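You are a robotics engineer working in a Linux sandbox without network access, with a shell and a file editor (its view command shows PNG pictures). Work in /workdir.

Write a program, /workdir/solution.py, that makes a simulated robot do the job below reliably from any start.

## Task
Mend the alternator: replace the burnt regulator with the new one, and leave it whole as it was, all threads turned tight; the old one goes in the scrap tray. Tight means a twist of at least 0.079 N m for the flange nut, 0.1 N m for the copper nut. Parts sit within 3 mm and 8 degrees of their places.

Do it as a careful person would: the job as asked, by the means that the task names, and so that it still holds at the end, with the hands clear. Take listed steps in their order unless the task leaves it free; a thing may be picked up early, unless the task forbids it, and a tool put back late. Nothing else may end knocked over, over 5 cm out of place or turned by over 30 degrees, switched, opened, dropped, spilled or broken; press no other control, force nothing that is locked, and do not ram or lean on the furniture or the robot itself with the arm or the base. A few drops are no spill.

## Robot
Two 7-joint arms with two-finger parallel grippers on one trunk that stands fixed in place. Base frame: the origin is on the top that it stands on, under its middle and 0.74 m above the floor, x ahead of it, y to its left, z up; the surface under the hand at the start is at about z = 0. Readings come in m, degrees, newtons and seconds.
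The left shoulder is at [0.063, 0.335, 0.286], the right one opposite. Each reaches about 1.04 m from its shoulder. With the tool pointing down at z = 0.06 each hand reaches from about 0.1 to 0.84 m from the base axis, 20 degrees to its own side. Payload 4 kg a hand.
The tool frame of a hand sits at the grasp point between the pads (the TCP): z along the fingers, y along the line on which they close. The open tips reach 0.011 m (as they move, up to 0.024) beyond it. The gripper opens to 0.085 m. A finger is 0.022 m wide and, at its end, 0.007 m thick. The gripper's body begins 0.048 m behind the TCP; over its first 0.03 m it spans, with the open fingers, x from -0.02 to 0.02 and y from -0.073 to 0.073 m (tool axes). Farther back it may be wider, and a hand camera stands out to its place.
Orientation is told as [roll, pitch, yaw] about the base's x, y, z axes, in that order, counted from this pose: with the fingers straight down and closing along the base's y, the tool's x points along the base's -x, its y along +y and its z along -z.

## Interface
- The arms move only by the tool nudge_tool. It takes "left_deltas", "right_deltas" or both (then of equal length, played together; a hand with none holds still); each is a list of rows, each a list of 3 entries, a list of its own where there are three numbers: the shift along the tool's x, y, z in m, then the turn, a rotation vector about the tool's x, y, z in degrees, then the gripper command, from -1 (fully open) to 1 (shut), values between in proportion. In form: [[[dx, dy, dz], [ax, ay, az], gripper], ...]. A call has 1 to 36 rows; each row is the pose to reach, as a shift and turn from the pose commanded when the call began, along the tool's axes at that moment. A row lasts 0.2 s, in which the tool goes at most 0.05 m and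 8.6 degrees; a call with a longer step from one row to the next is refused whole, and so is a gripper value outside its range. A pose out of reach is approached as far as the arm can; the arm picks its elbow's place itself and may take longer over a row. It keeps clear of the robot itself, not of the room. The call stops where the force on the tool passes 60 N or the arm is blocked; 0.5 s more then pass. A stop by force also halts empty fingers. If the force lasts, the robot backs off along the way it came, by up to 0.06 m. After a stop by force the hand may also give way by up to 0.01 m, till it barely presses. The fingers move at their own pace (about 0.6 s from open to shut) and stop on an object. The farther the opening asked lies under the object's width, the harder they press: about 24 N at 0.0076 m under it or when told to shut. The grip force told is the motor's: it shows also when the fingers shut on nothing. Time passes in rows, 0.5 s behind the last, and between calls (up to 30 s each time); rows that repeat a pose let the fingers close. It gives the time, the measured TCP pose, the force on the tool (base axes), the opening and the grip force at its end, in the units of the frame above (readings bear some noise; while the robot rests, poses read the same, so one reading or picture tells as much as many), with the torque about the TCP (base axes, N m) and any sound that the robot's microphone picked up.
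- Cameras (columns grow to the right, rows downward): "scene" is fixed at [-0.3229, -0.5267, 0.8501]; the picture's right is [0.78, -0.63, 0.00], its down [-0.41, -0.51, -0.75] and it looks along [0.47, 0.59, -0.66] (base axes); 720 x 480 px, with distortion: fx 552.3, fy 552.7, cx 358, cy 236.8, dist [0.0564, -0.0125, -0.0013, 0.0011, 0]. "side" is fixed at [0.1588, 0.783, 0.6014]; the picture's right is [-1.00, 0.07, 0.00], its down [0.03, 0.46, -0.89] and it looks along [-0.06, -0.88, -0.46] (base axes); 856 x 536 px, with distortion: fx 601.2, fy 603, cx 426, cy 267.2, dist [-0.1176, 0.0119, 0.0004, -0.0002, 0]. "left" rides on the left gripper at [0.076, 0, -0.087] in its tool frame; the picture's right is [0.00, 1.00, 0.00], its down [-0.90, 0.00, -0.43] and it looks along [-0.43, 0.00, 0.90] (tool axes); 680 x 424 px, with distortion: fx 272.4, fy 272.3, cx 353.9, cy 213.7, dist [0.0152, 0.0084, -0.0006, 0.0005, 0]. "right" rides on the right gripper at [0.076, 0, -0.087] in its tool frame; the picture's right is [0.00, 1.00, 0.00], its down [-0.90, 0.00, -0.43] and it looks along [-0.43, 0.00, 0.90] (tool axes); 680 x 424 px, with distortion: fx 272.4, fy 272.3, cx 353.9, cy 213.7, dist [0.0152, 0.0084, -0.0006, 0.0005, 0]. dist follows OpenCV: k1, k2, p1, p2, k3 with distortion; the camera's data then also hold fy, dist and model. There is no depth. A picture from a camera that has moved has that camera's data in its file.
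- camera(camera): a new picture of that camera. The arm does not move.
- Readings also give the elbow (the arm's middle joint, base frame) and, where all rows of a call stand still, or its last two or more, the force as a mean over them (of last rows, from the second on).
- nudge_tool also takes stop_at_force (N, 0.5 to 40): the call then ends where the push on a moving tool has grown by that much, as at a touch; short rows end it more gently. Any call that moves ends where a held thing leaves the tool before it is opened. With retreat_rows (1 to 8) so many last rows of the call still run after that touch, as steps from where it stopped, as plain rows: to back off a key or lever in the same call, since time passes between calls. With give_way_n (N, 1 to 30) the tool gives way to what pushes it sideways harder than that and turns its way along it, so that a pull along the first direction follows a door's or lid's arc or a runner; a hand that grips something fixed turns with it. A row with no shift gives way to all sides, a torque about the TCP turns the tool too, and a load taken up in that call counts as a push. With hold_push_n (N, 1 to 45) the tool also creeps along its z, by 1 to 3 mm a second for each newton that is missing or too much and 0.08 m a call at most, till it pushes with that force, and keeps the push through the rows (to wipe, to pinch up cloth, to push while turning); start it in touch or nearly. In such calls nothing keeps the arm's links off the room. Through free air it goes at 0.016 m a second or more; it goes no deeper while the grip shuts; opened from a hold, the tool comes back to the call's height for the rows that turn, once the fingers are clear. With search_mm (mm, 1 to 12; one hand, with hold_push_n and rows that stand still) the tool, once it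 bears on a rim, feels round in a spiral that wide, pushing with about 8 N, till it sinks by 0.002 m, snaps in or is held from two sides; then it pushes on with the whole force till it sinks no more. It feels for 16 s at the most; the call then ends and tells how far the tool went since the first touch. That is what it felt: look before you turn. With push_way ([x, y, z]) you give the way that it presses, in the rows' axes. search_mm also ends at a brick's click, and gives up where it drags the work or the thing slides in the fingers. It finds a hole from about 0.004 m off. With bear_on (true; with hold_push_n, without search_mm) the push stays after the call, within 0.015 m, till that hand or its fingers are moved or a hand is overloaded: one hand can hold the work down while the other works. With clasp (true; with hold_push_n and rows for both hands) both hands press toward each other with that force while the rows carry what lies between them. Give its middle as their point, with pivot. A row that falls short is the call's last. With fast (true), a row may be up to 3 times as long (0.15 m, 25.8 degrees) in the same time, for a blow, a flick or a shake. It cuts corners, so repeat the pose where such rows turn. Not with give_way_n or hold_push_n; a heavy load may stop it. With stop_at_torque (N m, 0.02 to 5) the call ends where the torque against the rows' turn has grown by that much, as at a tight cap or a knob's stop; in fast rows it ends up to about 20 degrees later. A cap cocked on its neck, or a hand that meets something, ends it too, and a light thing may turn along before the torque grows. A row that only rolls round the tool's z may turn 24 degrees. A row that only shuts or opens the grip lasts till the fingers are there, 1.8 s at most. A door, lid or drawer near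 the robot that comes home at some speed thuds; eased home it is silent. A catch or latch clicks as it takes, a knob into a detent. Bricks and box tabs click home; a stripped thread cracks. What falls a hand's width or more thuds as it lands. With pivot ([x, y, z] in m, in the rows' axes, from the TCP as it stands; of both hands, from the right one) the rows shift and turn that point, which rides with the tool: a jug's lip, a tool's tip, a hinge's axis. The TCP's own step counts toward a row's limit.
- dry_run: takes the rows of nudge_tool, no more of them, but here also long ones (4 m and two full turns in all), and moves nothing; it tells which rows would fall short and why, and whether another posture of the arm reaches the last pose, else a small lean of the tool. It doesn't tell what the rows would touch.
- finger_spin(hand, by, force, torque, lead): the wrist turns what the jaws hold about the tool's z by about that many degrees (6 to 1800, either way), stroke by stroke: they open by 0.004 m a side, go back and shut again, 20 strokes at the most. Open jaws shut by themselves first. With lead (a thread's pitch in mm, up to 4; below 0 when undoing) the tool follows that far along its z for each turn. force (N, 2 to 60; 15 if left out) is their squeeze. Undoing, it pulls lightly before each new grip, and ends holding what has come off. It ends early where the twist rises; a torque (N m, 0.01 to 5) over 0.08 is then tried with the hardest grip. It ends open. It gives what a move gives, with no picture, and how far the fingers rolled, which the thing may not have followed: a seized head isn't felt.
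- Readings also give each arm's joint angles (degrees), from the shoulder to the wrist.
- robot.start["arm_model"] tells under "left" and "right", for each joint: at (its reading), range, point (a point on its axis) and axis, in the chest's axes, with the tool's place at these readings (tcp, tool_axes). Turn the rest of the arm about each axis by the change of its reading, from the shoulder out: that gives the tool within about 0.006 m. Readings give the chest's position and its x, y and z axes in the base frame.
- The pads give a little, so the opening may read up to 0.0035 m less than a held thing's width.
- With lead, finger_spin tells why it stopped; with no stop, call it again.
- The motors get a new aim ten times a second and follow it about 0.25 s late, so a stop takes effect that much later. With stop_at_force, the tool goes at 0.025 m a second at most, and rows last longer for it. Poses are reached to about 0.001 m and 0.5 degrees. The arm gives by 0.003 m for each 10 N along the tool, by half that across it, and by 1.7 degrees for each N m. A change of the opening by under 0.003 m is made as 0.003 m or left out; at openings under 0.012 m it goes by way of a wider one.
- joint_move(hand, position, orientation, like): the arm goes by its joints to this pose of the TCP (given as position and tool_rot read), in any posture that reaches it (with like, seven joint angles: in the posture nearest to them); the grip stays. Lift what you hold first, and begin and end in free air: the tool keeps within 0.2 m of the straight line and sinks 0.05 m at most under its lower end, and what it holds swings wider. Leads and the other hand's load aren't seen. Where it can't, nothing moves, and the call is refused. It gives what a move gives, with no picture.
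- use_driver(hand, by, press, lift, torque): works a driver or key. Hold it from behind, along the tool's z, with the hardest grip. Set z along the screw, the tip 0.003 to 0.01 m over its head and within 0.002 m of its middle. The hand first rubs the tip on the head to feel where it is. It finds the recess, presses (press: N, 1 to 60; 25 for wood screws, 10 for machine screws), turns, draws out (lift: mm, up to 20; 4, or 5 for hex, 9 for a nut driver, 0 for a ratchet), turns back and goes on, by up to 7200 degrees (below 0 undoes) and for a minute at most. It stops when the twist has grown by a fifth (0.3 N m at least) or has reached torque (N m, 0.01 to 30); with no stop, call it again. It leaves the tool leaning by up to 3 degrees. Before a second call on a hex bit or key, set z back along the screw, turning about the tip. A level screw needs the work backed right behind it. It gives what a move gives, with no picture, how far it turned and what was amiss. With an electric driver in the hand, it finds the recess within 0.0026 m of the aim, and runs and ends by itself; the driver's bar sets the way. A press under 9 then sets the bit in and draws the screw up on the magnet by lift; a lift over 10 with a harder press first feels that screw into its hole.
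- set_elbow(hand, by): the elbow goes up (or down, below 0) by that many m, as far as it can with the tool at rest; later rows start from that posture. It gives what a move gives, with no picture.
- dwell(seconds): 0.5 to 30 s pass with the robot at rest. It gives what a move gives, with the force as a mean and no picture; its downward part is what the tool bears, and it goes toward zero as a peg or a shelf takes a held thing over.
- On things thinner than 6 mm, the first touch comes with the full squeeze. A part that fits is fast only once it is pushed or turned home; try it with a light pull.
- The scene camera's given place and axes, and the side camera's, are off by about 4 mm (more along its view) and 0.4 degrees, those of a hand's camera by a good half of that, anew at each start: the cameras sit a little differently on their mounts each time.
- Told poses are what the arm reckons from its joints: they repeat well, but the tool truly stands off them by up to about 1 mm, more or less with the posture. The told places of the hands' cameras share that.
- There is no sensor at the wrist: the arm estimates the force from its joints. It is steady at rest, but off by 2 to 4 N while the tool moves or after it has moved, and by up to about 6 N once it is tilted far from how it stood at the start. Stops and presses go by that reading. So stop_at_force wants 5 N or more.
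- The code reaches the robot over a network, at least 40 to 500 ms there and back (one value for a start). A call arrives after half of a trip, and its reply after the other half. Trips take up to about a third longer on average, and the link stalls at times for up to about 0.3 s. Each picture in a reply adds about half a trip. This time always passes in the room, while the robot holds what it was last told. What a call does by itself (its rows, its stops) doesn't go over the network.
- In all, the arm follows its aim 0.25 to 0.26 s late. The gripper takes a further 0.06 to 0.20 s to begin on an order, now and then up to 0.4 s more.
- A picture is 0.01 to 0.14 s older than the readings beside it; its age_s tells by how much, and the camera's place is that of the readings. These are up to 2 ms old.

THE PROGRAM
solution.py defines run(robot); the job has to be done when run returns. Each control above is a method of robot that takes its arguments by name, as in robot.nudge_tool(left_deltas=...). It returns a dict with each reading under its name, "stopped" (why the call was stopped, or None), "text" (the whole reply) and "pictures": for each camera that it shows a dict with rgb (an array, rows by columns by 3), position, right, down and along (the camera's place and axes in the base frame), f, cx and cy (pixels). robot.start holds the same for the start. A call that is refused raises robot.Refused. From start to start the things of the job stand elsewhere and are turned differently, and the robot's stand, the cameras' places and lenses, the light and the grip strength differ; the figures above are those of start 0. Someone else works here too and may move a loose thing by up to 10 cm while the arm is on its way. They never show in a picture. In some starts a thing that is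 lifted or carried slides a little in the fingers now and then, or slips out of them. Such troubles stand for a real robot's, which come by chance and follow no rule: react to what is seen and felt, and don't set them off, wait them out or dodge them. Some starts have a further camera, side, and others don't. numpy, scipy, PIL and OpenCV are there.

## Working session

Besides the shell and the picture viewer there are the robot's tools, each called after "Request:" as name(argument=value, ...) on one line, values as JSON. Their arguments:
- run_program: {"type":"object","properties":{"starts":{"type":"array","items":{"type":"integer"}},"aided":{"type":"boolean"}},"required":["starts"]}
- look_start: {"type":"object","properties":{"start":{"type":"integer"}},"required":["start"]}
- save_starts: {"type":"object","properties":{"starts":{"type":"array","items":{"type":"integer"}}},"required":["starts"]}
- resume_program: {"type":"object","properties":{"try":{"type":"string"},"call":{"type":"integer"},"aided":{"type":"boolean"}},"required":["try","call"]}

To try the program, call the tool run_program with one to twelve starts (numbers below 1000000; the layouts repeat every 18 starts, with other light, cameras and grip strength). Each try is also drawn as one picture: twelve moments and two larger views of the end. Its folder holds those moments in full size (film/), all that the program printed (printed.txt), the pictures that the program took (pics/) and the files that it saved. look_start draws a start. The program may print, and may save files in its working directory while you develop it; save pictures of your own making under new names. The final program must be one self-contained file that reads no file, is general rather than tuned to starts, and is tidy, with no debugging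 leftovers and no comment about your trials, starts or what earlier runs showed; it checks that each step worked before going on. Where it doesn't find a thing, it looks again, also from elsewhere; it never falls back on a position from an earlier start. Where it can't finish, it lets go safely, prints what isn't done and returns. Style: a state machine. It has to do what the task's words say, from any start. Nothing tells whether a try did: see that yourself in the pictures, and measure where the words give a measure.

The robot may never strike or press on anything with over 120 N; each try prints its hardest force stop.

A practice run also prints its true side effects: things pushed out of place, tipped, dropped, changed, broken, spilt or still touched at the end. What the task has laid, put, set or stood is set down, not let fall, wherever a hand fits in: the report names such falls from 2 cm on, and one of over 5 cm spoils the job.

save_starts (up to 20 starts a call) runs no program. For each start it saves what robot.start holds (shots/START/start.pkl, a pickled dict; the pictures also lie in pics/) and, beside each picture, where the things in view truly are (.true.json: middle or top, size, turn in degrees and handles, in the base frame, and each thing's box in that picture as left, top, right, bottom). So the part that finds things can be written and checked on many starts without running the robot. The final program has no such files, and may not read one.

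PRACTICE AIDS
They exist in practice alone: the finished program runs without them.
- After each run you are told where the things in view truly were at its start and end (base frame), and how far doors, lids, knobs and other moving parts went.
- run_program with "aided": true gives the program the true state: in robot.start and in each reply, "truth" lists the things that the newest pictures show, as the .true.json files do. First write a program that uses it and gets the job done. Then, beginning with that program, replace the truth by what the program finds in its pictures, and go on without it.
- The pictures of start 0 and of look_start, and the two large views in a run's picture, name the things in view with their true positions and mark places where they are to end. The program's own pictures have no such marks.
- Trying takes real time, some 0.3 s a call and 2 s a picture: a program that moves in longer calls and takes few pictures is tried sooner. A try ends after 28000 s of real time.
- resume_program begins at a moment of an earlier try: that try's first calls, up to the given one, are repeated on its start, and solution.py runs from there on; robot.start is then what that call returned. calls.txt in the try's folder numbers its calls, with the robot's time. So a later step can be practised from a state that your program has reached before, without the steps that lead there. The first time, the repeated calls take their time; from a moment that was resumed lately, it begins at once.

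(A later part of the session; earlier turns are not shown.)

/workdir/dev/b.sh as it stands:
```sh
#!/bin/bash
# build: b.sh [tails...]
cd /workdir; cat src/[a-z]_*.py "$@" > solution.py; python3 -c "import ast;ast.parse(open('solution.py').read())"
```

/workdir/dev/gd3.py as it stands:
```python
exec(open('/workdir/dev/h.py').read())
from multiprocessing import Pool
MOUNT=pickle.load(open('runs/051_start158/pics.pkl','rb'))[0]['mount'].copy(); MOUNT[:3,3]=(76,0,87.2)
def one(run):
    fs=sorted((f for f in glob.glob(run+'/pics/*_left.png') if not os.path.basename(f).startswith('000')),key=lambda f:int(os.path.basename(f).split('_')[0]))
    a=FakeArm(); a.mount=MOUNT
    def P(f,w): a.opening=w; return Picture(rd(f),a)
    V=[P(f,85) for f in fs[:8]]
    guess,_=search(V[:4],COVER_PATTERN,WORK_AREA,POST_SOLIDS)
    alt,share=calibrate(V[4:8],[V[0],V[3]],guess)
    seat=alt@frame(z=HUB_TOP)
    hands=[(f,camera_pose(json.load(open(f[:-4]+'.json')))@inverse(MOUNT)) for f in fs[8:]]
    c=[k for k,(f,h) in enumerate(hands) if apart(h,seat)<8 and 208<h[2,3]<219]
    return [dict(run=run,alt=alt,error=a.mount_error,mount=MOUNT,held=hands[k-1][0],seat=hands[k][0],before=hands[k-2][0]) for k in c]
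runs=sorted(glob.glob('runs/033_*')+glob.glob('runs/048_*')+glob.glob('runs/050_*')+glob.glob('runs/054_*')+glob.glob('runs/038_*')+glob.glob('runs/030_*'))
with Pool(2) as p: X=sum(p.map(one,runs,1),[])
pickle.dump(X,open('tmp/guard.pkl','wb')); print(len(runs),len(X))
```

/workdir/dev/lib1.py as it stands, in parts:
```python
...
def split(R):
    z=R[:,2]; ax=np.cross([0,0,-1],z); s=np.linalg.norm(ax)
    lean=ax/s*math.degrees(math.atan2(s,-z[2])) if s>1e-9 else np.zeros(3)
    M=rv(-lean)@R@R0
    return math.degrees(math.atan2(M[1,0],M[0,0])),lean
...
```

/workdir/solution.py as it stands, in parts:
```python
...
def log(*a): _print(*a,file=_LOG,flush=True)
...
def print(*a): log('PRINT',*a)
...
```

Request:
run_program(starts=[167,168,169,172,175,178,156,164], aided=true)

```text
start 167: the program ran to its end; ended at 1029 s after 391 calls; force stops 0; side effects: none; picture: runs/057_start167/film.png
truly, at the start (base frame, m): new regulator middle [0.068, -0.133, 0.012], turned -111.0 degrees; alternator cover middle [0.2, 0.02, 0.153], turned -90.0 degrees; insulating bush middle [0.235, 0.05, 0.167], turned -90.0 degrees; flange nut middle [0.174, 0.06, 0.165], turned -90.0 degrees; flange nut middle [0.174, -0.02, 0.165], turned -90.0 degrees; copper nut middle [0.235, 0.05, 0.177], turned -90.0 degrees; burnt regulator middle [0.167, 0.02, 0.146], turned -90.0 degrees; scrap top [0.22, -0.194, 0.004], turned -73.0 degrees; bearing cap middle [0.435, -0.31, 0.01], turned -92.0 degrees; alternator leaflet middle [0.47, 0.062, 0.133], turned -99.0 degrees; scrap tray middle [0.22, -0.194, 0.015], turned -73.0 degrees
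truly, at the end (base frame, m): new regulator middle [0.167, 0.02, 0.146], turned -90.0 degrees; alternator cover middle [0.201, 0.02, 0.153], turned -90.0 degrees; insulating bush middle [0.235, 0.05, 0.167], turned -90.0 degrees; flange nut middle [0.174, 0.06, 0.165], turned 169.0 degrees; flange nut middle [0.174, -0.02, 0.165], turned 162.0 degrees; copper nut middle [0.235, 0.05, 0.177], turned 110.0 degrees; burnt regulator middle [0.22, -0.195, 0.016], turned -163.0 degrees; scrap top [0.22, -0.194, 0.004], turned -73.0 degrees; clear lid middle [0.24, -0.545, 0.032], turned -90.0 degrees; camshaft middle [0.268, 0.695, 0.041], turned 0.0 degrees; grey relay middle [0.105, -0.55, 0.026], turned -90.0 degrees; black relay middle [0.105, -0.61, 0.026], turned -90.0 degrees; camshaft rest middle [0.323, 0.695, 0.02], turned 0.0 degrees
end INSPECT burnt regulator 1029

start 168: the program ran to its end; ended at 987 s after 453 calls; force stops 0; side effects: none; picture: runs/057_start168/film.png
truly, at the start (base frame, m): new regulator middle [0.085, -0.112, 0.012], turned -59.0 degrees; alternator cover middle [0.2, 0.02, 0.153], turned -90.0 degrees; insulating bush middle [0.235, 0.05, 0.167], turned -90.0 degrees; flange nut middle [0.174, 0.06, 0.165], turned -90.0 degrees; flange nut middle [0.174, -0.02, 0.165], turned -90.0 degrees; copper nut middle [0.235, 0.05, 0.177], turned -90.0 degrees; burnt regulator middle [0.167, 0.02, 0.146], turned -90.0 degrees; scrap top [0.23, -0.198, 0.004], turned -89.0 degrees; alternator leaflet middle [0.452, 0.077, 0.133], turned -99.0 degrees; scrap tray middle [0.23, -0.198, 0.015], turned -89.0 degrees
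truly, at the end (base frame, m): new regulator middle [0.168, 0.02, 0.146], turned -90.0 degrees; slip ring guard middle [0.197, 0.02, 0.146], turned -89.0 degrees; alternator cover middle [0.2, 0.02, 0.153], turned -90.0 degrees; insulating bush middle [0.235, 0.05, 0.167], turned -93.0 degrees; flange nut middle [0.174, 0.06, 0.165], turned 174.0 degrees; flange nut middle [0.174, -0.02, 0.165], turned 167.0 degrees; copper nut middle [0.235, 0.05, 0.177], turned 116.0 degrees; burnt regulator middle [0.23, -0.191, 0.016], turned -177.0 degrees; scrap top [0.23, -0.198, 0.004], turned -89.0 degrees; clear lid middle [0.24, -0.545, 0.032], turned -90.0 degrees; camshaft middle [0.268, 0.695, 0.041], turned 0.0 degrees; grey relay middle [0.105, -0.55, 0.026], turned -90.0 degrees; black relay middle [0.105, -0.61, 0.026], turned -90.0 degrees; camshaft rest middle [0.323, 0.695, 0.02], turned 0.0 degrees
end INSPECT burnt regulator 987

start 169: the program ran to its end; ended at 1078 s after 416 calls; force stops 0; side effects: none; picture: runs/057_start169/film.png
truly, at the start (base frame, m): new regulator middle [0.034, -0.196, 0.012], turned -38.0 degrees; slip ring guard middle [0.198, 0.12, 0.146], turned -90.0 degrees; alternator cover middle [0.2, 0.12, 0.153], turned -90.0 degrees; insulating bush middle [0.235, 0.15, 0.167], turned -90.0 degrees; flange nut middle [0.174, 0.16, 0.165], turned -90.0 degrees; flange nut middle [0.174, 0.08, 0.165], turned -90.0 degrees; copper nut middle [0.235, 0.15, 0.177], turned -90.0 degrees; burnt regulator middle [0.167, 0.12, 0.146], turned -90.0 degrees; scrap top [0.197, -0.115, 0.004], turned -116.0 degrees; alternator leaflet middle [0.443, 0.087, 0.133], turned -97.0 degrees
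truly, at the end (base frame, m): new regulator middle [0.167, 0.12, 0.146], turned -91.0 degrees; slip ring guard middle [0.197, 0.12, 0.146], turned -92.0 degrees; alternator cover middle [0.201, 0.12, 0.153], turned -90.0 degrees; insulating bush middle [0.235, 0.15, 0.167], turned -90.0 degrees; flange nut middle [0.174, 0.16, 0.165], turned 125.0 degrees; flange nut middle [0.174, 0.08, 0.165], turned 115.0 degrees; copper nut middle [0.235, 0.15, 0.177], turned 128.0 degrees; burnt regulator middle [0.197, -0.112, 0.016], turned -150.0 degrees; scrap top [0.197, -0.115, 0.004], turned -116.0 degrees; clear lid middle [0.24, -0.445, 0.032], turned -90.0 degrees; fuse board leaflet middle [0.474, -0.7, 0.133], turned -90.0 degrees; black relay middle [0.105, -0.51, 0.026], turned -90.0 degrees; grey relay middle [0.105, -0.45, 0.026], turned -90.0 degrees
end INSPECT burnt regulator 1078

start 172: the program ran to its end; ended at 1062 s after 397 calls; force stops 0; side effects: none; picture: runs/057_start172/film.png
truly, at the start (base frame, m): new regulator middle [0.063, -0.105, 0.012], turned 20.0 degrees; alternator cover middle [0.2, 0.12, 0.153], turned -90.0 degrees; insulating bush middle [0.235, 0.15, 0.167], turned -90.0 degrees; flange nut middle [0.174, 0.16, 0.165], turned -90.0 degrees; flange nut middle [0.174, 0.08, 0.165], turned -90.0 degrees; copper nut middle [0.235, 0.15, 0.177], turned -90.0 degrees; burnt regulator middle [0.167, 0.12, 0.146], turned -90.0 degrees; scrap top [0.219, -0.135, 0.004], turned -96.0 degrees; alternator leaflet middle [0.436, 0.085, 0.133], turned -83.0 degrees
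truly, at the end (base frame, m): new regulator middle [0.167, 0.12, 0.146], turned -90.0 degrees; alternator cover middle [0.201, 0.12, 0.153], turned -90.0 degrees; insulating bush middle [0.235, 0.149, 0.167], turned -89.0 degrees; flange nut middle [0.174, 0.16, 0.165], turned 121.0 degrees; flange nut middle [0.174, 0.08, 0.165], turned 169.0 degrees; copper nut middle [0.235, 0.15, 0.177], turned 122.0 degrees; burnt regulator middle [0.217, -0.136, 0.016], turned 174.0 degrees; scrap top [0.219, -0.135, 0.004], turned -96.0 degrees; clear lid middle [0.24, -0.445, 0.032], turned -90.0 degrees; fuse board leaflet middle [0.474, -0.7, 0.133], turned -90.0 degrees; black relay middle [0.105, -0.51, 0.026], turned -90.0 degrees; grey relay middle [0.105, -0.45, 0.026], turned -90.0 degrees
end INSPECT burnt regulator 1062

start 175: the program ran to its end; ended at 1015 s after 394 calls; force stops 0; side effects: none; picture: runs/057_start175/film.png
truly, at the start (base frame, m): new regulator middle [0.11, -0.121, 0.012], turned -138.0 degrees; alternator cover middle [0.2, 0.07, 0.153], turned -90.0 degrees; insulating bush middle [0.235, 0.1, 0.167], turned -90.0 degrees; flange nut middle [0.174, 0.11, 0.165], turned -90.0 degrees; flange nut middle [0.174, 0.03, 0.165], turned -90.0 degrees; copper nut middle [0.235, 0.1, 0.177], turned -90.0 degrees; burnt regulator middle [0.167, 0.07, 0.146], turned -90.0 degrees; scrap top [0.289, -0.16, 0.004], turned -92.0 degrees; alternator leaflet middle [0.491, 0.019, 0.133], turned -86.0 degrees
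truly, at the end (base frame, m): new regulator middle [0.167, 0.07, 0.146], turned -90.0 degrees; slip ring guard middle [0.198, 0.07, 0.146], turned -90.0 degrees; alternator cover middle [0.2, 0.069, 0.153], turned -90.0 degrees; insulating bush middle [0.236, 0.1, 0.167], turned -74.0 degrees; flange nut middle [0.174, 0.11, 0.165], turned 178.0 degrees; flange nut middle [0.174, 0.03, 0.165], turned 170.0 degrees; copper nut middle [0.235, 0.1, 0.177], turned 121.0 degrees; burnt regulator middle [0.289, -0.155, 0.016], turned -179.0 degrees; scrap top [0.289, -0.16, 0.004], turned -92.0 degrees; clear lid middle [0.24, -0.495, 0.032], turned -90.0 degrees; grey relay middle [0.105, -0.5, 0.026], turned -90.0 degrees; black relay middle [0.105, -0.56, 0.026], turned -90.0 degrees; fuse board leaflet middle [0.474, -0.75, 0.133], turned -90.0 degrees
end INSPECT burnt regulator 1015

start 178: the program ran to its end; ended at 1199 s after 411 calls; force stops 0; side effects: none; picture: runs/057_start178/film.png
truly, at the start (base frame, m): new regulator middle [0.252, 0.059, 0.012], turned 74.0 degrees; slip ring guard middle [0.148, 0.07, 0.146], turned -90.0 degrees; alternator cover middle [0.15, 0.07, 0.153], turned -90.0 degrees; insulating bush middle [0.185, 0.1, 0.167], turned -90.0 degrees; flange nut middle [0.124, 0.11, 0.165], turned -90.0 degrees; flange nut middle [0.124, 0.03, 0.165], turned -90.0 degrees; copper nut middle [0.185, 0.1, 0.177], turned -90.0 degrees; burnt regulator middle [0.117, 0.07, 0.146], turned -90.0 degrees; scrap top [0.206, -0.132, 0.004], turned -105.0 degrees; alternator leaflet middle [0.439, 0.004, 0.133], turned -88.0 degrees; bearing cap middle [0.385, -0.26, 0.01], turned -92.0 degrees
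truly, at the end (base frame, m): new regulator middle [0.118, 0.07, 0.146], turned -90.0 degrees; slip ring guard middle [0.148, 0.07, 0.146], turned -89.0 degrees; alternator cover middle [0.151, 0.07, 0.153], turned -90.0 degrees; insulating bush middle [0.186, 0.1, 0.167], turned -89.0 degrees; flange nut middle [0.124, 0.11, 0.165], turned 158.0 degrees; flange nut middle [0.124, 0.03, 0.165], turned 152.0 degrees; copper nut middle [0.185, 0.1, 0.177], turned 162.0 degrees; burnt regulator middle [0.205, -0.133, 0.016], turned -133.0 degrees; scrap top [0.206, -0.132, 0.004], turned -105.0 degrees; clear lid middle [0.19, -0.495, 0.032], turned -90.0 degrees; fuse board leaflet middle [0.424, -0.75, 0.133], turned -90.0 degrees; camshaft middle [0.218, 0.745, 0.041], turned 0.0 degrees
end INSPECT burnt regulator 1198

start 156: the program ran to its end; ended at 1085 s after 435 calls; force stops 0; side effects: none; picture: runs/057_start156/film.png
truly, at the start (base frame, m): new regulator middle [0.044, -0.183, 0.012], turned 3.0 degrees; slip ring guard middle [0.198, 0.02, 0.146], turned -90.0 degrees; alternator cover middle [0.2, 0.02, 0.153], turned -90.0 degrees; insulating bush middle [0.235, 0.05, 0.167], turned -90.0 degrees; flange nut middle [0.174, 0.06, 0.165], turned -90.0 degrees; flange nut middle [0.174, -0.02, 0.165], turned -90.0 degrees; copper nut middle [0.235, 0.05, 0.177], turned -90.0 degrees; burnt regulator middle [0.167, 0.02, 0.146], turned -90.0 degrees; scrap top [0.193, -0.181, 0.004], turned -93.0 degrees; alternator leaflet middle [0.418, -0.021, 0.133], turned -92.0 degrees; scrap tray middle [0.193, -0.181, 0.015], turned -93.0 degrees; bearing cap middle [0.435, -0.31, 0.01], turned -92.0 degrees
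truly, at the end (base frame, m): new regulator middle [0.167, 0.02, 0.146], turned -90.0 degrees; alternator cover middle [0.201, 0.02, 0.153], turned -90.0 degrees; insulating bush middle [0.235, 0.05, 0.167], turned -118.0 degrees; flange nut middle [0.174, 0.06, 0.165], turned 171.0 degrees; flange nut middle [0.174, -0.02, 0.165], turned 164.0 degrees; copper nut middle [0.235, 0.05, 0.177], turned 112.0 degrees; burnt regulator middle [0.192, -0.175, 0.016], turned -178.0 degrees; scrap top [0.193, -0.181, 0.004], turned -93.0 degrees; clear lid middle [0.24, -0.545, 0.032], turned -90.0 degrees; grey relay middle [0.105, -0.55, 0.026], turned -90.0 degrees; black relay middle [0.105, -0.61, 0.026], turned -90.0 degrees
end INSPECT burnt regulator 1085

start 164: the program ran to its end; ended at 1205 s after 463 calls; force stops 0; side effects: none; picture: runs/057_start164/film.png
truly, at the start (base frame, m): new regulator middle [0.062, 0.169, 0.012], turned -63.0 degrees; slip ring guard middle [0.198, 0.12, 0.146], turned -90.0 degrees; alternator cover middle [0.2, 0.12, 0.153], turned -90.0 degrees; insulating bush middle [0.235, 0.15, 0.167], turned -90.0 degrees; flange nut middle [0.174, 0.16, 0.165], turned -90.0 degrees; flange nut middle [0.174, 0.08, 0.165], turned -90.0 degrees; copper nut middle [0.235, 0.15, 0.177], turned -90.0 degrees; burnt regulator middle [0.167, 0.12, 0.146], turned -90.0 degrees; scrap top [0.136, -0.122, 0.004], turned -73.0 degrees; alternator leaflet middle [0.438, 0.127, 0.133], turned -98.0 degrees; bearing cap middle [0.435, -0.21, 0.01], turned -92.0 degrees; scrap tray middle [0.136, -0.122, 0.015], turned -73.0 degrees
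truly, at the end (base frame, m): new regulator middle [0.167, 0.12, 0.146], turned -90.0 degrees; alternator cover middle [0.201, 0.12, 0.153], turned -90.0 degrees; insulating bush middle [0.235, 0.15, 0.167], turned -91.0 degrees; flange nut middle [0.174, 0.16, 0.165], turned 120.0 degrees; flange nut middle [0.174, 0.08, 0.165], turned 168.0 degrees; copper nut middle [0.235, 0.15, 0.177], turned 122.0 degrees; burnt regulator middle [0.135, -0.117, 0.016], turned -165.0 degrees; scrap top [0.136, -0.122, 0.004], turned -73.0 degrees; clear lid middle [0.24, -0.445, 0.032], turned -90.0 degrees; fuse board leaflet middle [0.474, -0.7, 0.133], turned -90.0 degrees; black relay middle [0.105, -0.51, 0.026], turned -90.0 degrees; grey relay middle [0.105, -0.45, 0.026], turned -90.0 degrees
end INSPECT burnt regulator 1205
```

```bash
cd /workdir && cp bak/solution_054.py solution.py; for d in runs/057_*; do echo == $d; grep -h "PRINT\|SITS\|NOTE offset\|END\|Traceback" $d/log.txt; done
```

```text
== runs/057_start156
PRINT alternator cover: it has slipped out of the fingers
NOTE offset [3. 0. 0. 0.]
SITS False flat [ 2.6 -0.6  0.  -2. ] pose [ 1.1 -0.9 -1.  -1.2] true ([0.201, 0.02, 0.146], -91.0, 0) seat [200.3  20.2]
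PRINT slip ring guard: it does not sit in its place
SITS False flat [ 3.  -0.4  0.  -3.1] pose [ 1.9  0.1  1.2 -0.4] true ([0.201, 0.02, 0.146], -91.0, 0) seat [200.3  20.2]
SITS True flat [-1.2 -0.   0.  -3.5] pose [-0.5  0.1  1.5 -3.7] true ([0.197, 0.02, 0.146], -95.0, 0) seat [200.3  20.2]
PRINT insulating bush: it is not where it was
PRINT The alternator is mended.
END t 1085.1
== runs/057_start164
PRINT new regulator: the arm has not got there (stopped in row 4 (right hand): the held thing left the tool; the commanded pose is now the measured one)
NOTE offset [4.2 0.  0.  0. ]
SITS False flat [ 4.2  0.3  0.  -0.3] pose [ 1.6 -0.8 -2.9 -1.3] true ([0.202, 0.12, 0.146], -90.0, 0) seat [200.1 120. ]
PRINT slip ring guard: it does not sit in its place
SITS False flat [ 4.   0.4  0.  -0.8] pose [ 3.9  0.3  0.4 -0.5] true ([0.202, 0.12, 0.146], -90.0, 0) seat [200.1 120. ]
SITS True flat [-0.2 -0.1  0.  -1.9] pose [-0.2 -0.   0.1 -2. ] true ([0.198, 0.12, 0.146], -92.0, 0) seat [200.1 120. ]
PRINT alternator cover: the arm has not got there (stopped in row 5 (left hand): the held thing left the tool; the commanded pose is now the measured one)
PRINT The alternator is mended.
END t 1204.6
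== runs/057_start167
NOTE offset [2.9 0.  0.  0. ]
SITS False flat [ 2.7 -0.3  0.  -2.1] pose [ 1.2 -0.9 -1.3 -1.2] true ([0.201, 0.02, 0.146], -90.0, 0) seat [200.3  20.2]
PRINT slip ring guard: it does not sit in its place
SITS False flat [ 2.9 -0.1  0.  -2.9] pose [1.2 0.3 0.9 1.5] true ([0.201, 0.02, 0.146], -90.0, 0) seat [200.3  20.2]
SITS True flat [-0.7 -0.8  0.   0.1] pose [ 0.  -0.7  1.4  0.9] true ([0.198, 0.02, 0.146], -90.0, 0) seat [200.3  20.2]
PRINT The alternator is mended.
END t 1028.6
== runs/057_start168
NOTE offset [3.3 0.  0.  0. ]
SITS False flat [ 2.9 -0.5  0.  -1.5] pose [ 1.  -0.8 -1.8 -0.9] true ([0.201, 0.02, 0.146], -90.0, 0) seat [200.9  19.6]
PRINT slip ring guard: it does not sit in its place
SITS False flat [ 3.2 -0.2  0.  -2.7] pose [1.9 0.1 1.5 1.4] true ([0.201, 0.02, 0.146], -90.0, 0) seat [200.9  19.6]
SITS True flat [-1.3  0.1  0.   0.7] pose [-0.3  0.1  1.8  0.9] true ([0.197, 0.02, 0.146], -89.0, 0) seat [200.9  19.6]
PRINT The alternator is mended.
END t 986.8
== runs/057_start169
NOTE offset [2.2 0.  0.  0. ]
SITS False flat [ 2.5 -0.5  0.  -2.1] pose [ 1.1 -0.7 -1.2 -1.5] true ([0.201, 0.12, 0.146], -91.0, 0) seat [200.4 120.1]
PRINT slip ring guard: it does not sit in its place
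SITS False flat [ 2.8  0.3  0.  -2.2] pose [ 2.8  0.   2.1 -0.9] true ([0.201, 0.12, 0.146], -91.0, 0) seat [200.4 120.1]
SITS True flat [-1.3  0.3  0.  -1.6] pose [-0.4  0.2  1.8 -2.3] true ([0.197, 0.12, 0.146], -92.0, 0) seat [200.4 120.1]
PRINT flange nut: it is not where it was
PRINT The alternator is mended.
END t 1077.8
== runs/057_start172
NOTE offset [4.3 0.  0.  0. ]
SITS False flat [ 3.3 -0.2  0.  -0.5] pose [ 1.2 -0.7 -2.1  0.2] true ([0.202, 0.12, 0.146], -89.0, 0) seat [200.4 120.3]
PRINT slip ring guard: it does not sit in its place
SITS False flat [ 3.8 -0.2  0.  -0.7] pose [ 3.7 -0.3  1.6  0.4] true ([0.202, 0.12, 0.146], -89.0, 0) seat [200.4 120.3]
SITS True flat [-0.8  0.4  0.  -1.4] pose [-0.1  0.2  1.5 -2.2] true ([0.197, 0.12, 0.146], -92.0, 0) seat [200.4 120.3]
PRINT The alternator is mended.
END t 1062.3
== runs/057_start175
NOTE offset [3.6 0.  0.  0. ]
SITS False flat [ 4.1  0.   0.  -1.4] pose [ 1.6 -0.9 -2.8 -2.7] true ([0.202, 0.07, 0.146], -91.0, 0) seat [200.6  70.2]
PRINT slip ring guard: it does not sit in its place
SITS False flat [ 4.2  0.   0.  -2.8] pose [ 4.1 -0.2  0.7 -2.2] true ([0.202, 0.07, 0.146], -91.0, 0) seat [200.6  70.2]
SITS True flat [-0.7  0.2  0.   0.6] pose [-0.2  0.2  0.9  0.6] true ([0.198, 0.07, 0.146], -90.0, 0) seat [200.6  70.2]
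PRINT The alternator is mended.
END t 1015.1
== runs/057_start178
NOTE offset [3.1 0.  0.  0. ]
SITS False flat [ 3.3 -0.9  0.  -2. ] pose [ 1.3 -1.3 -1.9 -2.1] true ([0.152, 0.07, 0.146], -91.0, 0) seat [151.4  70.6]
PRINT slip ring guard: it does not sit in its place
SITS False flat [ 3.5 -0.4  0.  -3.5] pose [1.6 0.1 1.  2.1] true ([0.152, 0.07, 0.146], -91.0, 0) seat [151.4  70.6]
SITS True flat [-1.1 -0.2  0.   1.2] pose [-0.4  0.   1.5  1.3] true ([0.148, 0.07, 0.146], -89.0, 0) seat [151.4  70.6]
PRINT The alternator is mended.
END t 1198.4
```

```bash
cd /workdir && python3 - <<'E'
import glob,re,numpy as np,collections
np.set_printoptions(precision=2,suppress=True)
D=collections.defaultdict(list)
for f in glob.glob('runs/057_*/log.txt'):
    for l in open(f):
        m=re.match(r'NOTE grip (.*) taken \[(.*?)\] seen \[(.*?)\]',l)
        if m: D[m[1]].append(np.array(m[3].split(),float)-np.array(m[2].split(),float))
for k,v in D.items(): v=np.array(v); print(k,len(v),v.mean(0),v.std(0),abs(v).max(0))
E
dev/b.sh && cp solution.py bak/solution_058.py && mkdir -p bak/src_058 && cp src/*.py bak/src_058/ && python3 -m pyflakes solution.py 2>&1 | head; wc -l solution.py
```

```text
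new regulator 8 [-0.09  0.07 -0.37  0.  ] [0.45 0.07 0.29 0.  ] [0.6 0.2 0.7 0. ]
slip ring guard 16 [ 0.49  0.01 -0.06  0.42] [0.92 0.17 0.25 3.23] [3.6 0.5 0.7 9.3]
alternator cover 8 [-0.32  0.06  0.11 -0.3 ] [0.45 0.07 0.19 0.22] [0.9 0.2 0.4 0.7]
flange nut 18 [0.47 0.03 0.34 0.  ] [0.37 0.04 0.36 0.  ] [1.1 0.1 1.2 0. ]
insulating bush 8 [-0.2  -0.04 -0.08  0.  ] [0.28 0.05 0.19 0.  ] [0.7 0.1 0.5 0. ]
copper nut 8 [ 0.    0.04 -0.26  0.  ] [0.19 0.05 0.32 0.  ] [0.4 0.1 0.8 0. ]
python3.13: No module named pyflakes
2005 solution.py
```

Request:
run_program(starts=[179,180,181,182,183,184,185,186,187,188,189,190])

```text
start 179: the program ran to its end; ended at 1039 s after 436 calls; force stops 0; side effects: none; picture: runs/058_start179/film.png
truly, at the start (base frame, m): new regulator middle [0.051, -0.12, 0.012], turned -113.0 degrees; slip ring guard middle [0.198, 0.02, 0.146], turned -90.0 degrees; alternator cover middle [0.2, 0.02, 0.153], turned -90.0 degrees; insulating bush middle [0.235, 0.05, 0.167], turned -90.0 degrees; flange nut middle [0.174, 0.06, 0.165], turned -90.0 degrees; flange nut middle [0.174, -0.02, 0.165], turned -90.0 degrees; copper nut middle [0.235, 0.05, 0.177], turned -90.0 degrees; burnt regulator middle [0.167, 0.02, 0.146], turned -90.0 degrees; scrap top [0.196, -0.183, 0.004], turned -173.0 degrees; alternator leaflet middle [0.45, -0.021, 0.133], turned -74.0 degrees; scrap tray middle [0.196, -0.183, 0.015], turned -173.0 degrees; bearing cap middle [0.435, -0.31, 0.01], turned -92.0 degrees
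truly, at the end (base frame, m): new regulator middle [0.168, 0.02, 0.146], turned -90.0 degrees; slip ring guard middle [0.198, 0.02, 0.146], turned -90.0 degrees; alternator cover middle [0.201, 0.02, 0.153], turned -90.0 degrees; insulating bush middle [0.235, 0.05, 0.167], turned -90.0 degrees; flange nut middle [0.174, 0.06, 0.165], turned 172.0 degrees; flange nut middle [0.174, -0.02, 0.165], turned 165.0 degrees; copper nut middle [0.235, 0.05, 0.177], turned 112.0 degrees; burnt regulator middle [0.194, -0.18, 0.016], turned -158.0 degrees; scrap top [0.196, -0.183, 0.004], turned -173.0 degrees; clear lid middle [0.24, -0.545, 0.032], turned -90.0 degrees; grey relay middle [0.105, -0.55, 0.026], turned -90.0 degrees; black relay middle [0.105, -0.61, 0.026], turned -90.0 degrees
The alternator is mended.

start 180: the program ran to its end; ended at 1044 s after 411 calls; force stops 0; side effects: none; picture: runs/058_start180/film.png
truly, at the start (base frame, m): new regulator middle [0.009, -0.135, 0.012], turned 38.0 degrees; alternator cover middle [0.15, 0.07, 0.153], turned -90.0 degrees; insulating bush middle [0.185, 0.1, 0.167], turned -90.0 degrees; flange nut middle [0.124, 0.11, 0.165], turned -90.0 degrees; flange nut middle [0.124, 0.03, 0.165], turned -90.0 degrees; copper nut middle [0.185, 0.1, 0.177], turned -90.0 degrees; burnt regulator middle [0.117, 0.07, 0.146], turned -90.0 degrees; scrap top [0.154, -0.166, 0.004], turned -100.0 degrees; alternator leaflet middle [0.423, 0.046, 0.133], turned -106.0 degrees; bearing cap middle [0.385, -0.26, 0.01], turned -92.0 degrees; scrap tray middle [0.154, -0.166, 0.015], turned -100.0 degrees
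truly, at the end (base frame, m): new regulator middle [0.117, 0.07, 0.146], turned -90.0 degrees; alternator cover middle [0.151, 0.07, 0.153], turned -90.0 degrees; insulating bush middle [0.185, 0.1, 0.167], turned -90.0 degrees; flange nut middle [0.124, 0.11, 0.165], turned 163.0 degrees; flange nut middle [0.124, 0.03, 0.165], turned 156.0 degrees; copper nut middle [0.185, 0.1, 0.177], turned 106.0 degrees; burnt regulator middle [0.153, -0.162, 0.016], turned 172.0 degrees; scrap top [0.154, -0.166, 0.004], turned -100.0 degrees; clear lid middle [0.19, -0.495, 0.032], turned -90.0 degrees; fuse board leaflet middle [0.424, -0.75, 0.133], turned -90.0 degrees; camshaft middle [0.218, 0.745, 0.041], turned 0.0 degrees
copper nut: it is not where it was
The alternator is mended.

start 181: the program ran to its end; ended at 1143 s after 385 calls; force stops 0; side effects: none; picture: runs/058_start181/film.png
truly, at the start (base frame, m): new regulator middle [0.085, -0.047, 0.012], turned 88.0 degrees; slip ring guard middle [0.198, 0.12, 0.146], turned -90.0 degrees; alternator cover middle [0.2, 0.12, 0.153], turned -90.0 degrees; insulating bush middle [0.235, 0.15, 0.167], turned -90.0 degrees; flange nut middle [0.174, 0.16, 0.165], turned -90.0 degrees; flange nut middle [0.174, 0.08, 0.165], turned -90.0 degrees; copper nut middle [0.235, 0.15, 0.177], turned -90.0 degrees; burnt regulator middle [0.167, 0.12, 0.146], turned -90.0 degrees; scrap top [0.235, -0.103, 0.004], turned -80.0 degrees; alternator leaflet middle [0.458, 0.039, 0.133], turned -80.0 degrees
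truly, at the end (base frame, m): new regulator middle [0.167, 0.12, 0.146], turned -90.0 degrees; alternator cover middle [0.201, 0.12, 0.153], turned -90.0 degrees; insulating bush middle [0.236, 0.15, 0.167], turned -90.0 degrees; flange nut middle [0.174, 0.16, 0.165], turned 92.0 degrees; flange nut middle [0.174, 0.08, 0.165], turned 140.0 degrees; copper nut middle [0.235, 0.15, 0.177], turned 54.0 degrees; burnt regulator middle [0.232, -0.094, 0.016], turned -165.0 degrees; scrap top [0.235, -0.103, 0.004], turned -80.0 degrees; clear lid middle [0.24, -0.445, 0.032], turned -90.0 degrees; fuse board leaflet middle [0.474, -0.7, 0.133], turned -90.0 degrees; black relay middle [0.105, -0.51, 0.026], turned -90.0 degrees; grey relay middle [0.105, -0.45, 0.026], turned -90.0 degrees
The alternator is mended.

start 182: the program ran to its end; ended at 1104 s after 389 calls; force stops 0; side effects: none; picture: runs/058_start182/film.png
truly, at the start (base frame, m): new regulator middle [0.062, 0.169, 0.012], turned -63.0 degrees; slip ring guard middle [0.198, 0.12, 0.146], turned -90.0 degrees; alternator cover middle [0.2, 0.12, 0.153], turned -90.0 degrees; insulating bush middle [0.235, 0.15, 0.167], turned -90.0 degrees; flange nut middle [0.174, 0.16, 0.165], turned -90.0 degrees; flange nut middle [0.174, 0.08, 0.165], turned -90.0 degrees; copper nut middle [0.235, 0.15, 0.177], turned -90.0 degrees; burnt regulator middle [0.167, 0.12, 0.146], turned -90.0 degrees; scrap top [0.136, -0.122, 0.004], turned -73.0 degrees; alternator leaflet middle [0.438, 0.128, 0.133], turned -98.0 degrees; bearing cap middle [0.435, -0.21, 0.01], turned -92.0 degrees; scrap tray middle [0.136, -0.122, 0.015], turned -73.0 degrees
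truly, at the end (base frame, m): new regulator middle [0.167, 0.12, 0.146], turned -90.0 degrees; slip ring guard middle [0.197, 0.12, 0.146], turned -90.0 degrees; alternator cover middle [0.201, 0.12, 0.153], turned -90.0 degrees; insulating bush middle [0.236, 0.15, 0.167], turned -89.0 degrees; flange nut middle [0.174, 0.16, 0.165], turned 118.0 degrees; flange nut middle [0.174, 0.08, 0.165], turned 167.0 degrees; copper nut middle [0.235, 0.15, 0.177], turned 120.0 degrees; burnt regulator middle [0.132, -0.117, 0.016], turned -163.0 degrees; scrap top [0.136, -0.122, 0.004], turned -73.0 degrees; clear lid middle [0.24, -0.445, 0.032], turned -90.0 degrees; fuse board leaflet middle [0.474, -0.7, 0.133], turned -90.0 degrees; black relay middle [0.105, -0.51, 0.026], turned -90.0 degrees; grey relay middle [0.105, -0.45, 0.026], turned -90.0 degrees
The alternator is mended.

start 183: the program ran to its end; ended at 1051 s after 361 calls; force stops 0; side effects: none; picture: runs/058_start183/film.png
truly, at the start (base frame, m): new regulator middle [0.029, -0.14, 0.012], turned 155.0 degrees; alternator cover middle [0.2, 0.12, 0.153], turned -90.0 degrees; insulating bush middle [0.235, 0.15, 0.167], turned -90.0 degrees; flange nut middle [0.174, 0.16, 0.165], turned -90.0 degrees; flange nut middle [0.174, 0.08, 0.165], turned -90.0 degrees; copper nut middle [0.235, 0.15, 0.177], turned -90.0 degrees; burnt regulator middle [0.167, 0.12, 0.146], turned -90.0 degrees; scrap top [0.237, -0.096, 0.004], turned -100.0 degrees; alternator leaflet middle [0.462, 0.085, 0.133], turned -80.0 degrees; bearing cap middle [0.435, -0.21, 0.01], turned -92.0 degrees; scrap tray middle [0.237, -0.096, 0.015], turned -100.0 degrees
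truly, at the end (base frame, m): new regulator middle [0.168, 0.12, 0.146], turned -90.0 degrees; alternator cover middle [0.2, 0.12, 0.153], turned -90.0 degrees; insulating bush middle [0.235, 0.15, 0.167], turned -90.0 degrees; flange nut middle [0.174, 0.16, 0.165], turned 123.0 degrees; flange nut middle [0.174, 0.08, 0.165], turned 172.0 degrees; copper nut middle [0.235, 0.15, 0.177], turned 125.0 degrees; burnt regulator middle [0.234, -0.097, 0.016], turned -129.0 degrees; scrap top [0.237, -0.096, 0.004], turned -100.0 degrees; clear lid middle [0.24, -0.445, 0.032], turned -90.0 degrees; fuse board leaflet middle [0.474, -0.7, 0.133], turned -90.0 degrees; black relay middle [0.105, -0.51, 0.026], turned -90.0 degrees; grey relay middle [0.105, -0.45, 0.026], turned -90.0 degrees
The alternator is mended.

start 184: the program ran to its end; ended at 1112 s after 408 calls; force stops 0; side effects: none; picture: runs/058_start184/film.png
truly, at the start (base frame, m): new regulator middle [0.053, -0.154, 0.012], turned 113.0 degrees; alternator cover middle [0.2, 0.12, 0.153], turned -90.0 degrees; insulating bush middle [0.235, 0.15, 0.167], turned -90.0 degrees; flange nut middle [0.174, 0.16, 0.165], turned -90.0 degrees; flange nut middle [0.174, 0.08, 0.165], turned -90.0 degrees; copper nut middle [0.235, 0.15, 0.177], turned -90.0 degrees; burnt regulator middle [0.167, 0.12, 0.146], turned -90.0 degrees; scrap top [0.186, -0.1, 0.004], turned -90.0 degrees; alternator leaflet middle [0.435, 0.202, 0.133], turned -91.0 degrees; bearing cap middle [0.435, -0.21, 0.01], turned -92.0 degrees
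truly, at the end (base frame, m): new regulator middle [0.168, 0.12, 0.146], turned -90.0 degrees; alternator cover middle [0.201, 0.12, 0.153], turned -90.0 degrees; insulating bush middle [0.235, 0.149, 0.167], turned -90.0 degrees; flange nut middle [0.174, 0.16, 0.165], turned 114.0 degrees; flange nut middle [0.174, 0.08, 0.165], turned 164.0 degrees; copper nut middle [0.235, 0.15, 0.177], turned 116.0 degrees; burnt regulator middle [0.185, -0.093, 0.016], turned -177.0 degrees; scrap top [0.186, -0.1, 0.004], turned -90.0 degrees; clear lid middle [0.24, -0.445, 0.032], turned -90.0 degrees; fuse board leaflet middle [0.474, -0.7, 0.133], turned -90.0 degrees; black relay middle [0.105, -0.51, 0.026], turned -90.0 degrees; grey relay middle [0.105, -0.45, 0.026], turned -90.0 degrees
slip ring guard: it is not where it was
The alternator is mended.

start 185: the program ran to its end; ended at 1000 s after 367 calls; force stops 0; side effects: none; picture: runs/058_start185/film.png
truly, at the start (base frame, m): new regulator middle [0.068, -0.133, 0.012], turned -111.0 degrees; alternator cover middle [0.2, 0.02, 0.153], turned -90.0 degrees; insulating bush middle [0.235, 0.05, 0.167], turned -90.0 degrees; flange nut middle [0.174, 0.06, 0.165], turned -90.0 degrees; flange nut middle [0.174, -0.02, 0.165], turned -90.0 degrees; copper nut middle [0.235, 0.05, 0.177], turned -90.0 degrees; burnt regulator middle [0.167, 0.02, 0.146], turned -90.0 degrees; scrap top [0.22, -0.194, 0.004], turned -73.0 degrees; alternator leaflet middle [0.47, 0.062, 0.133], turned -99.0 degrees; bearing cap middle [0.435, -0.31, 0.01], turned -92.0 degrees; scrap tray middle [0.22, -0.194, 0.015], turned -73.0 degrees
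truly, at the end (base frame, m): new regulator middle [0.167, 0.02, 0.146], turned -90.0 degrees; alternator cover middle [0.2, 0.019, 0.153], turned -90.0 degrees; insulating bush middle [0.235, 0.05, 0.167], turned -90.0 degrees; flange nut middle [0.174, 0.06, 0.165], turned 172.0 degrees; flange nut middle [0.174, -0.02, 0.165], turned 166.0 degrees; copper nut middle [0.235, 0.05, 0.177], turned 114.0 degrees; burnt regulator middle [0.218, -0.187, 0.016], turned -162.0 degrees; scrap top [0.22, -0.194, 0.004], turned -73.0 degrees; clear lid middle [0.24, -0.545, 0.032], turned -90.0 degrees; camshaft middle [0.268, 0.695, 0.041], turned 0.0 degrees; grey relay middle [0.105, -0.55, 0.026], turned -90.0 degrees; black relay middle [0.105, -0.61, 0.026], turned -90.0 degrees; camshaft rest middle [0.323, 0.695, 0.02], turned 0.0 degrees
The alternator is mended.

start 186: the program ran to its end; ended at 997 s after 365 calls; force stops 0; side effects: none; picture: runs/058_start186/film.png
truly, at the start (base frame, m): new regulator middle [0.085, -0.112, 0.012], turned -59.0 degrees; alternator cover middle [0.2, 0.02, 0.153], turned -90.0 degrees; insulating bush middle [0.235, 0.05, 0.167], turned -90.0 degrees; flange nut middle [0.174, 0.06, 0.165], turned -90.0 degrees; flange nut middle [0.174, -0.02, 0.165], turned -90.0 degrees; copper nut middle [0.235, 0.05, 0.177], turned -90.0 degrees; burnt regulator middle [0.167, 0.02, 0.146], turned -90.0 degrees; scrap top [0.23, -0.198, 0.004], turned -89.0 degrees; alternator leaflet middle [0.452, 0.077, 0.133], turned -99.0 degrees
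truly, at the end (base frame, m): new regulator middle [0.168, 0.02, 0.146], turned -90.0 degrees; slip ring guard middle [0.199, 0.021, 0.146], turned -91.0 degrees; alternator cover middle [0.201, 0.02, 0.153], turned -90.0 degrees; insulating bush middle [0.236, 0.05, 0.167], turned -90.0 degrees; flange nut middle [0.174, 0.06, 0.165], turned 173.0 degrees; flange nut middle [0.174, -0.02, 0.165], turned 166.0 degrees; copper nut middle [0.235, 0.05, 0.177], turned 114.0 degrees; burnt regulator middle [0.23, -0.19, 0.016], turned -177.0 degrees; scrap top [0.23, -0.198, 0.004], turned -89.0 degrees; clear lid middle [0.24, -0.545, 0.032], turned -90.0 degrees; camshaft middle [0.268, 0.695, 0.041], turned 0.0 degrees; grey relay middle [0.105, -0.55, 0.026], turned -90.0 degrees; black relay middle [0.105, -0.61, 0.026], turned -90.0 degrees; camshaft rest middle [0.323, 0.695, 0.02], turned 0.0 degrees
The alternator is mended.

start 187: the program ran to its end; ended at 1018 s after 403 calls; force stops 0; side effects: none; picture: runs/058_start187/film.png
truly, at the start (base frame, m): new regulator middle [0.034, -0.196, 0.012], turned -38.0 degrees; alternator cover middle [0.2, 0.12, 0.153], turned -90.0 degrees; insulating bush middle [0.235, 0.15, 0.167], turned -90.0 degrees; flange nut middle [0.174, 0.16, 0.165], turned -90.0 degrees; flange nut middle [0.174, 0.08, 0.165], turned -90.0 degrees; copper nut middle [0.235, 0.15, 0.177], turned -90.0 degrees; burnt regulator middle [0.167, 0.12, 0.146], turned -90.0 degrees; scrap top [0.197, -0.115, 0.004], turned -116.0 degrees; alternator leaflet middle [0.443, 0.087, 0.133], turned -97.0 degrees
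truly, at the end (base frame, m): new regulator middle [0.167, 0.12, 0.146], turned -90.0 degrees; alternator cover middle [0.201, 0.12, 0.153], turned -90.0 degrees; insulating bush middle [0.235, 0.15, 0.167], turned -90.0 degrees; flange nut middle [0.174, 0.16, 0.165], turned 117.0 degrees; flange nut middle [0.174, 0.08, 0.165], turned 166.0 degrees; copper nut middle [0.235, 0.15, 0.177], turned 0.0 degrees; burnt regulator middle [0.198, -0.115, 0.016], turned -153.0 degrees; scrap top [0.197, -0.115, 0.004], turned -116.0 degrees; clear lid middle [0.24, -0.445, 0.032], turned -90.0 degrees; fuse board leaflet middle [0.474, -0.7, 0.133], turned -90.0 degrees; black relay middle [0.105, -0.51, 0.026], turned -90.0 degrees; grey relay middle [0.105, -0.45, 0.026], turned -90.0 degrees
copper nut: it is not where it was
The alternator is mended.

start 188: the program ran to its end; ended at 1043 s after 423 calls; force stops 0; side effects: none; picture: runs/058_start188/film.png
truly, at the start (base frame, m): new regulator middle [0.141, -0.024, 0.012], turned 104.0 degrees; slip ring guard middle [0.198, 0.12, 0.146], turned -90.0 degrees; alternator cover middle [0.2, 0.12, 0.153], turned -90.0 degrees; insulating bush middle [0.235, 0.15, 0.167], turned -90.0 degrees; flange nut middle [0.174, 0.16, 0.165], turned -90.0 degrees; flange nut middle [0.174, 0.08, 0.165], turned -90.0 degrees; copper nut middle [0.235, 0.15, 0.177], turned -90.0 degrees; burnt regulator middle [0.167, 0.12, 0.146], turned -90.0 degrees; scrap top [0.277, -0.13, 0.004], turned -77.0 degrees; alternator leaflet middle [0.49, 0.134, 0.133], turned -90.0 degrees; bearing cap middle [0.435, -0.21, 0.01], turned -92.0 degrees; scrap tray middle [0.277, -0.13, 0.015], turned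 -77.0 degrees
truly, at the end (base frame, m): new regulator middle [0.167, 0.12, 0.146], turned -90.0 degrees; slip ring guard middle [0.198, 0.12, 0.146], turned -90.0 degrees; alternator cover middle [0.201, 0.12, 0.153], turned -90.0 degrees; insulating bush middle [0.235, 0.15, 0.167], turned -89.0 degrees; flange nut middle [0.174, 0.16, 0.165], turned 114.0 degrees; flange nut middle [0.174, 0.08, 0.165], turned -137.0 degrees; copper nut middle [0.235, 0.15, 0.177], turned 115.0 degrees; burnt regulator middle [0.275, -0.12, 0.016], turned -165.0 degrees; scrap top [0.277, -0.13, 0.004], turned -77.0 degrees; clear lid middle [0.24, -0.445, 0.032], turned -90.0 degrees; fuse board leaflet middle [0.474, -0.7, 0.133], turned -90.0 degrees; black relay middle [0.105, -0.51, 0.026], turned -90.0 degrees; grey relay middle [0.105, -0.45, 0.026], turned -90.0 degrees
copper nut: the arm has not got there (stopped in row 9 (left hand): the held thing left the tool; the commanded pose is now the measured one)
burnt regulator: it has slipped out of the fingers
The alternator is mended.

start 189: the program ran to its end; ended at 1053 s after 400 calls; force stops 0; side effects: none; picture: runs/058_start189/film.png
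truly, at the start (base frame, m): new regulator middle [0.002, -0.124, 0.012], turned -96.0 degrees; alternator cover middle [0.15, 0.07, 0.153], turned -90.0 degrees; insulating bush middle [0.185, 0.1, 0.167], turned -90.0 degrees; flange nut middle [0.124, 0.11, 0.165], turned -90.0 degrees; flange nut middle [0.124, 0.03, 0.165], turned -90.0 degrees; copper nut middle [0.185, 0.1, 0.177], turned -90.0 degrees; burnt regulator middle [0.117, 0.07, 0.146], turned -90.0 degrees; scrap top [0.142, -0.148, 0.004], turned -73.0 degrees; bearing cap middle [0.385, -0.26, 0.01], turned -92.0 degrees; alternator leaflet middle [0.383, 0.103, 0.133], turned -101.0 degrees
truly, at the end (base frame, m): new regulator middle [0.117, 0.07, 0.146], turned -90.0 degrees; alternator cover middle [0.151, 0.07, 0.153], turned -90.0 degrees; insulating bush middle [0.186, 0.1, 0.167], turned -90.0 degrees; flange nut middle [0.124, 0.11, 0.165], turned 161.0 degrees; flange nut middle [0.124, 0.03, 0.165], turned 154.0 degrees; copper nut middle [0.185, 0.1, 0.177], turned 164.0 degrees; burnt regulator middle [0.141, -0.142, 0.016], turned -162.0 degrees; scrap top [0.142, -0.148, 0.004], turned -73.0 degrees; clear lid middle [0.19, -0.495, 0.032], turned -90.0 degrees; fuse board leaflet middle [0.424, -0.75, 0.133], turned -90.0 degrees; camshaft middle [0.218, 0.745, 0.041], turned 0.0 degrees
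flange nut: the fingers have not taken it
The alternator is mended.

start 190: the program ran to its end; ended at 1145 s after 384 calls; force stops 0; side effects: none; picture: runs/058_start190/film.png
truly, at the start (base frame, m): new regulator middle [0.063, -0.105, 0.012], turned 20.0 degrees; slip ring guard middle [0.198, 0.12, 0.146], turned -90.0 degrees; alternator cover middle [0.2, 0.12, 0.153], turned -90.0 degrees; insulating bush middle [0.235, 0.15, 0.167], turned -90.0 degrees; flange nut middle [0.174, 0.16, 0.165], turned -90.0 degrees; flange nut middle [0.174, 0.08, 0.165], turned -90.0 degrees; copper nut middle [0.235, 0.15, 0.177], turned -90.0 degrees; burnt regulator middle [0.167, 0.12, 0.146], turned -90.0 degrees; scrap top [0.219, -0.135, 0.004], turned -96.0 degrees; alternator leaflet middle [0.436, 0.085, 0.133], turned -83.0 degrees; bearing cap middle [0.435, -0.21, 0.01], turned -92.0 degrees; scrap tray middle [0.219, -0.135, 0.015], turned -96.0 degrees
truly, at the end (base frame, m): new regulator middle [0.167, 0.12, 0.146], turned -90.0 degrees; slip ring guard middle [0.197, 0.119, 0.146], turned -89.0 degrees; alternator cover middle [0.201, 0.12, 0.153], turned -90.0 degrees; insulating bush middle [0.236, 0.15, 0.167], turned -90.0 degrees; flange nut middle [0.174, 0.16, 0.165], turned 122.0 degrees; flange nut middle [0.174, 0.08, 0.165], turned 171.0 degrees; copper nut middle [0.235, 0.15, 0.177], turned 125.0 degrees; burnt regulator middle [0.217, -0.134, 0.016], turned 171.0 degrees; scrap top [0.219, -0.135, 0.004], turned -96.0 degrees; clear lid middle [0.24, -0.445, 0.032], turned -90.0 degrees; fuse board leaflet middle [0.474, -0.7, 0.133], turned -90.0 degrees; black relay middle [0.105, -0.51,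 0.026], turned -90.0 degrees; grey relay middle [0.105, -0.45, 0.026], turned -90.0 degrees
The alternator is mended.
```

```bash
cd /workdir && sed -i "s#^runs=.*#runs=sorted(glob.glob('runs/058_*'))#" dev/gd3.py && OMP_NUM_THREADS=1 python3 dev/gd3.py && python3 dev/gd4.py | cut -c1-14,75-200; cat runs/058_start188/printed.txt runs/058_start189/printed.txt; cmp solution.py bak/solution_058.py && echo same
```

```text
copper nut: the arm has not got there (stopped in row 9 (left hand): the held thing left the tool; the commanded pose is now the measured one)
burnt regulator: it has slipped out of the fingers
The alternator is mended.
flange nut: the fingers have not taken it
The alternator is mended.
same
multiprocessing.pool.RemoteTraceback: 
"""
Traceback (most recent call last):
  File "/workdir/dev/gd3.py", line 8, in one
    V=[P(f,85) for f in fs[:8]]
       ~^^^^^^
  File "/workdir/dev/gd3.py", line 7, in P
    def P(f,w): a.opening=w; return Picture(rd(f),a)
                                    ~~~~~~~^^^^^^^^^
  File "/workdir/src/c_vision.py", line 19, in __init__
    self.hand[:3, 3] = arm.pose[:3, 3]
                       ^^^^^^^^
AttributeError: 'FakeArm' object has no attribute 'pose'
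"""

The above exception was the direct cause of the following exception:

Traceback (most recent call last):
  File "/workdir/dev/gd3.py", line 16, in <module>
    with Pool(2) as p: X=sum(p.map(one,runs,1),[])
                             ~~~~~^^^^^^^^^^^^
AttributeError: 'FakeArm' object has no attribute 'pose'
```

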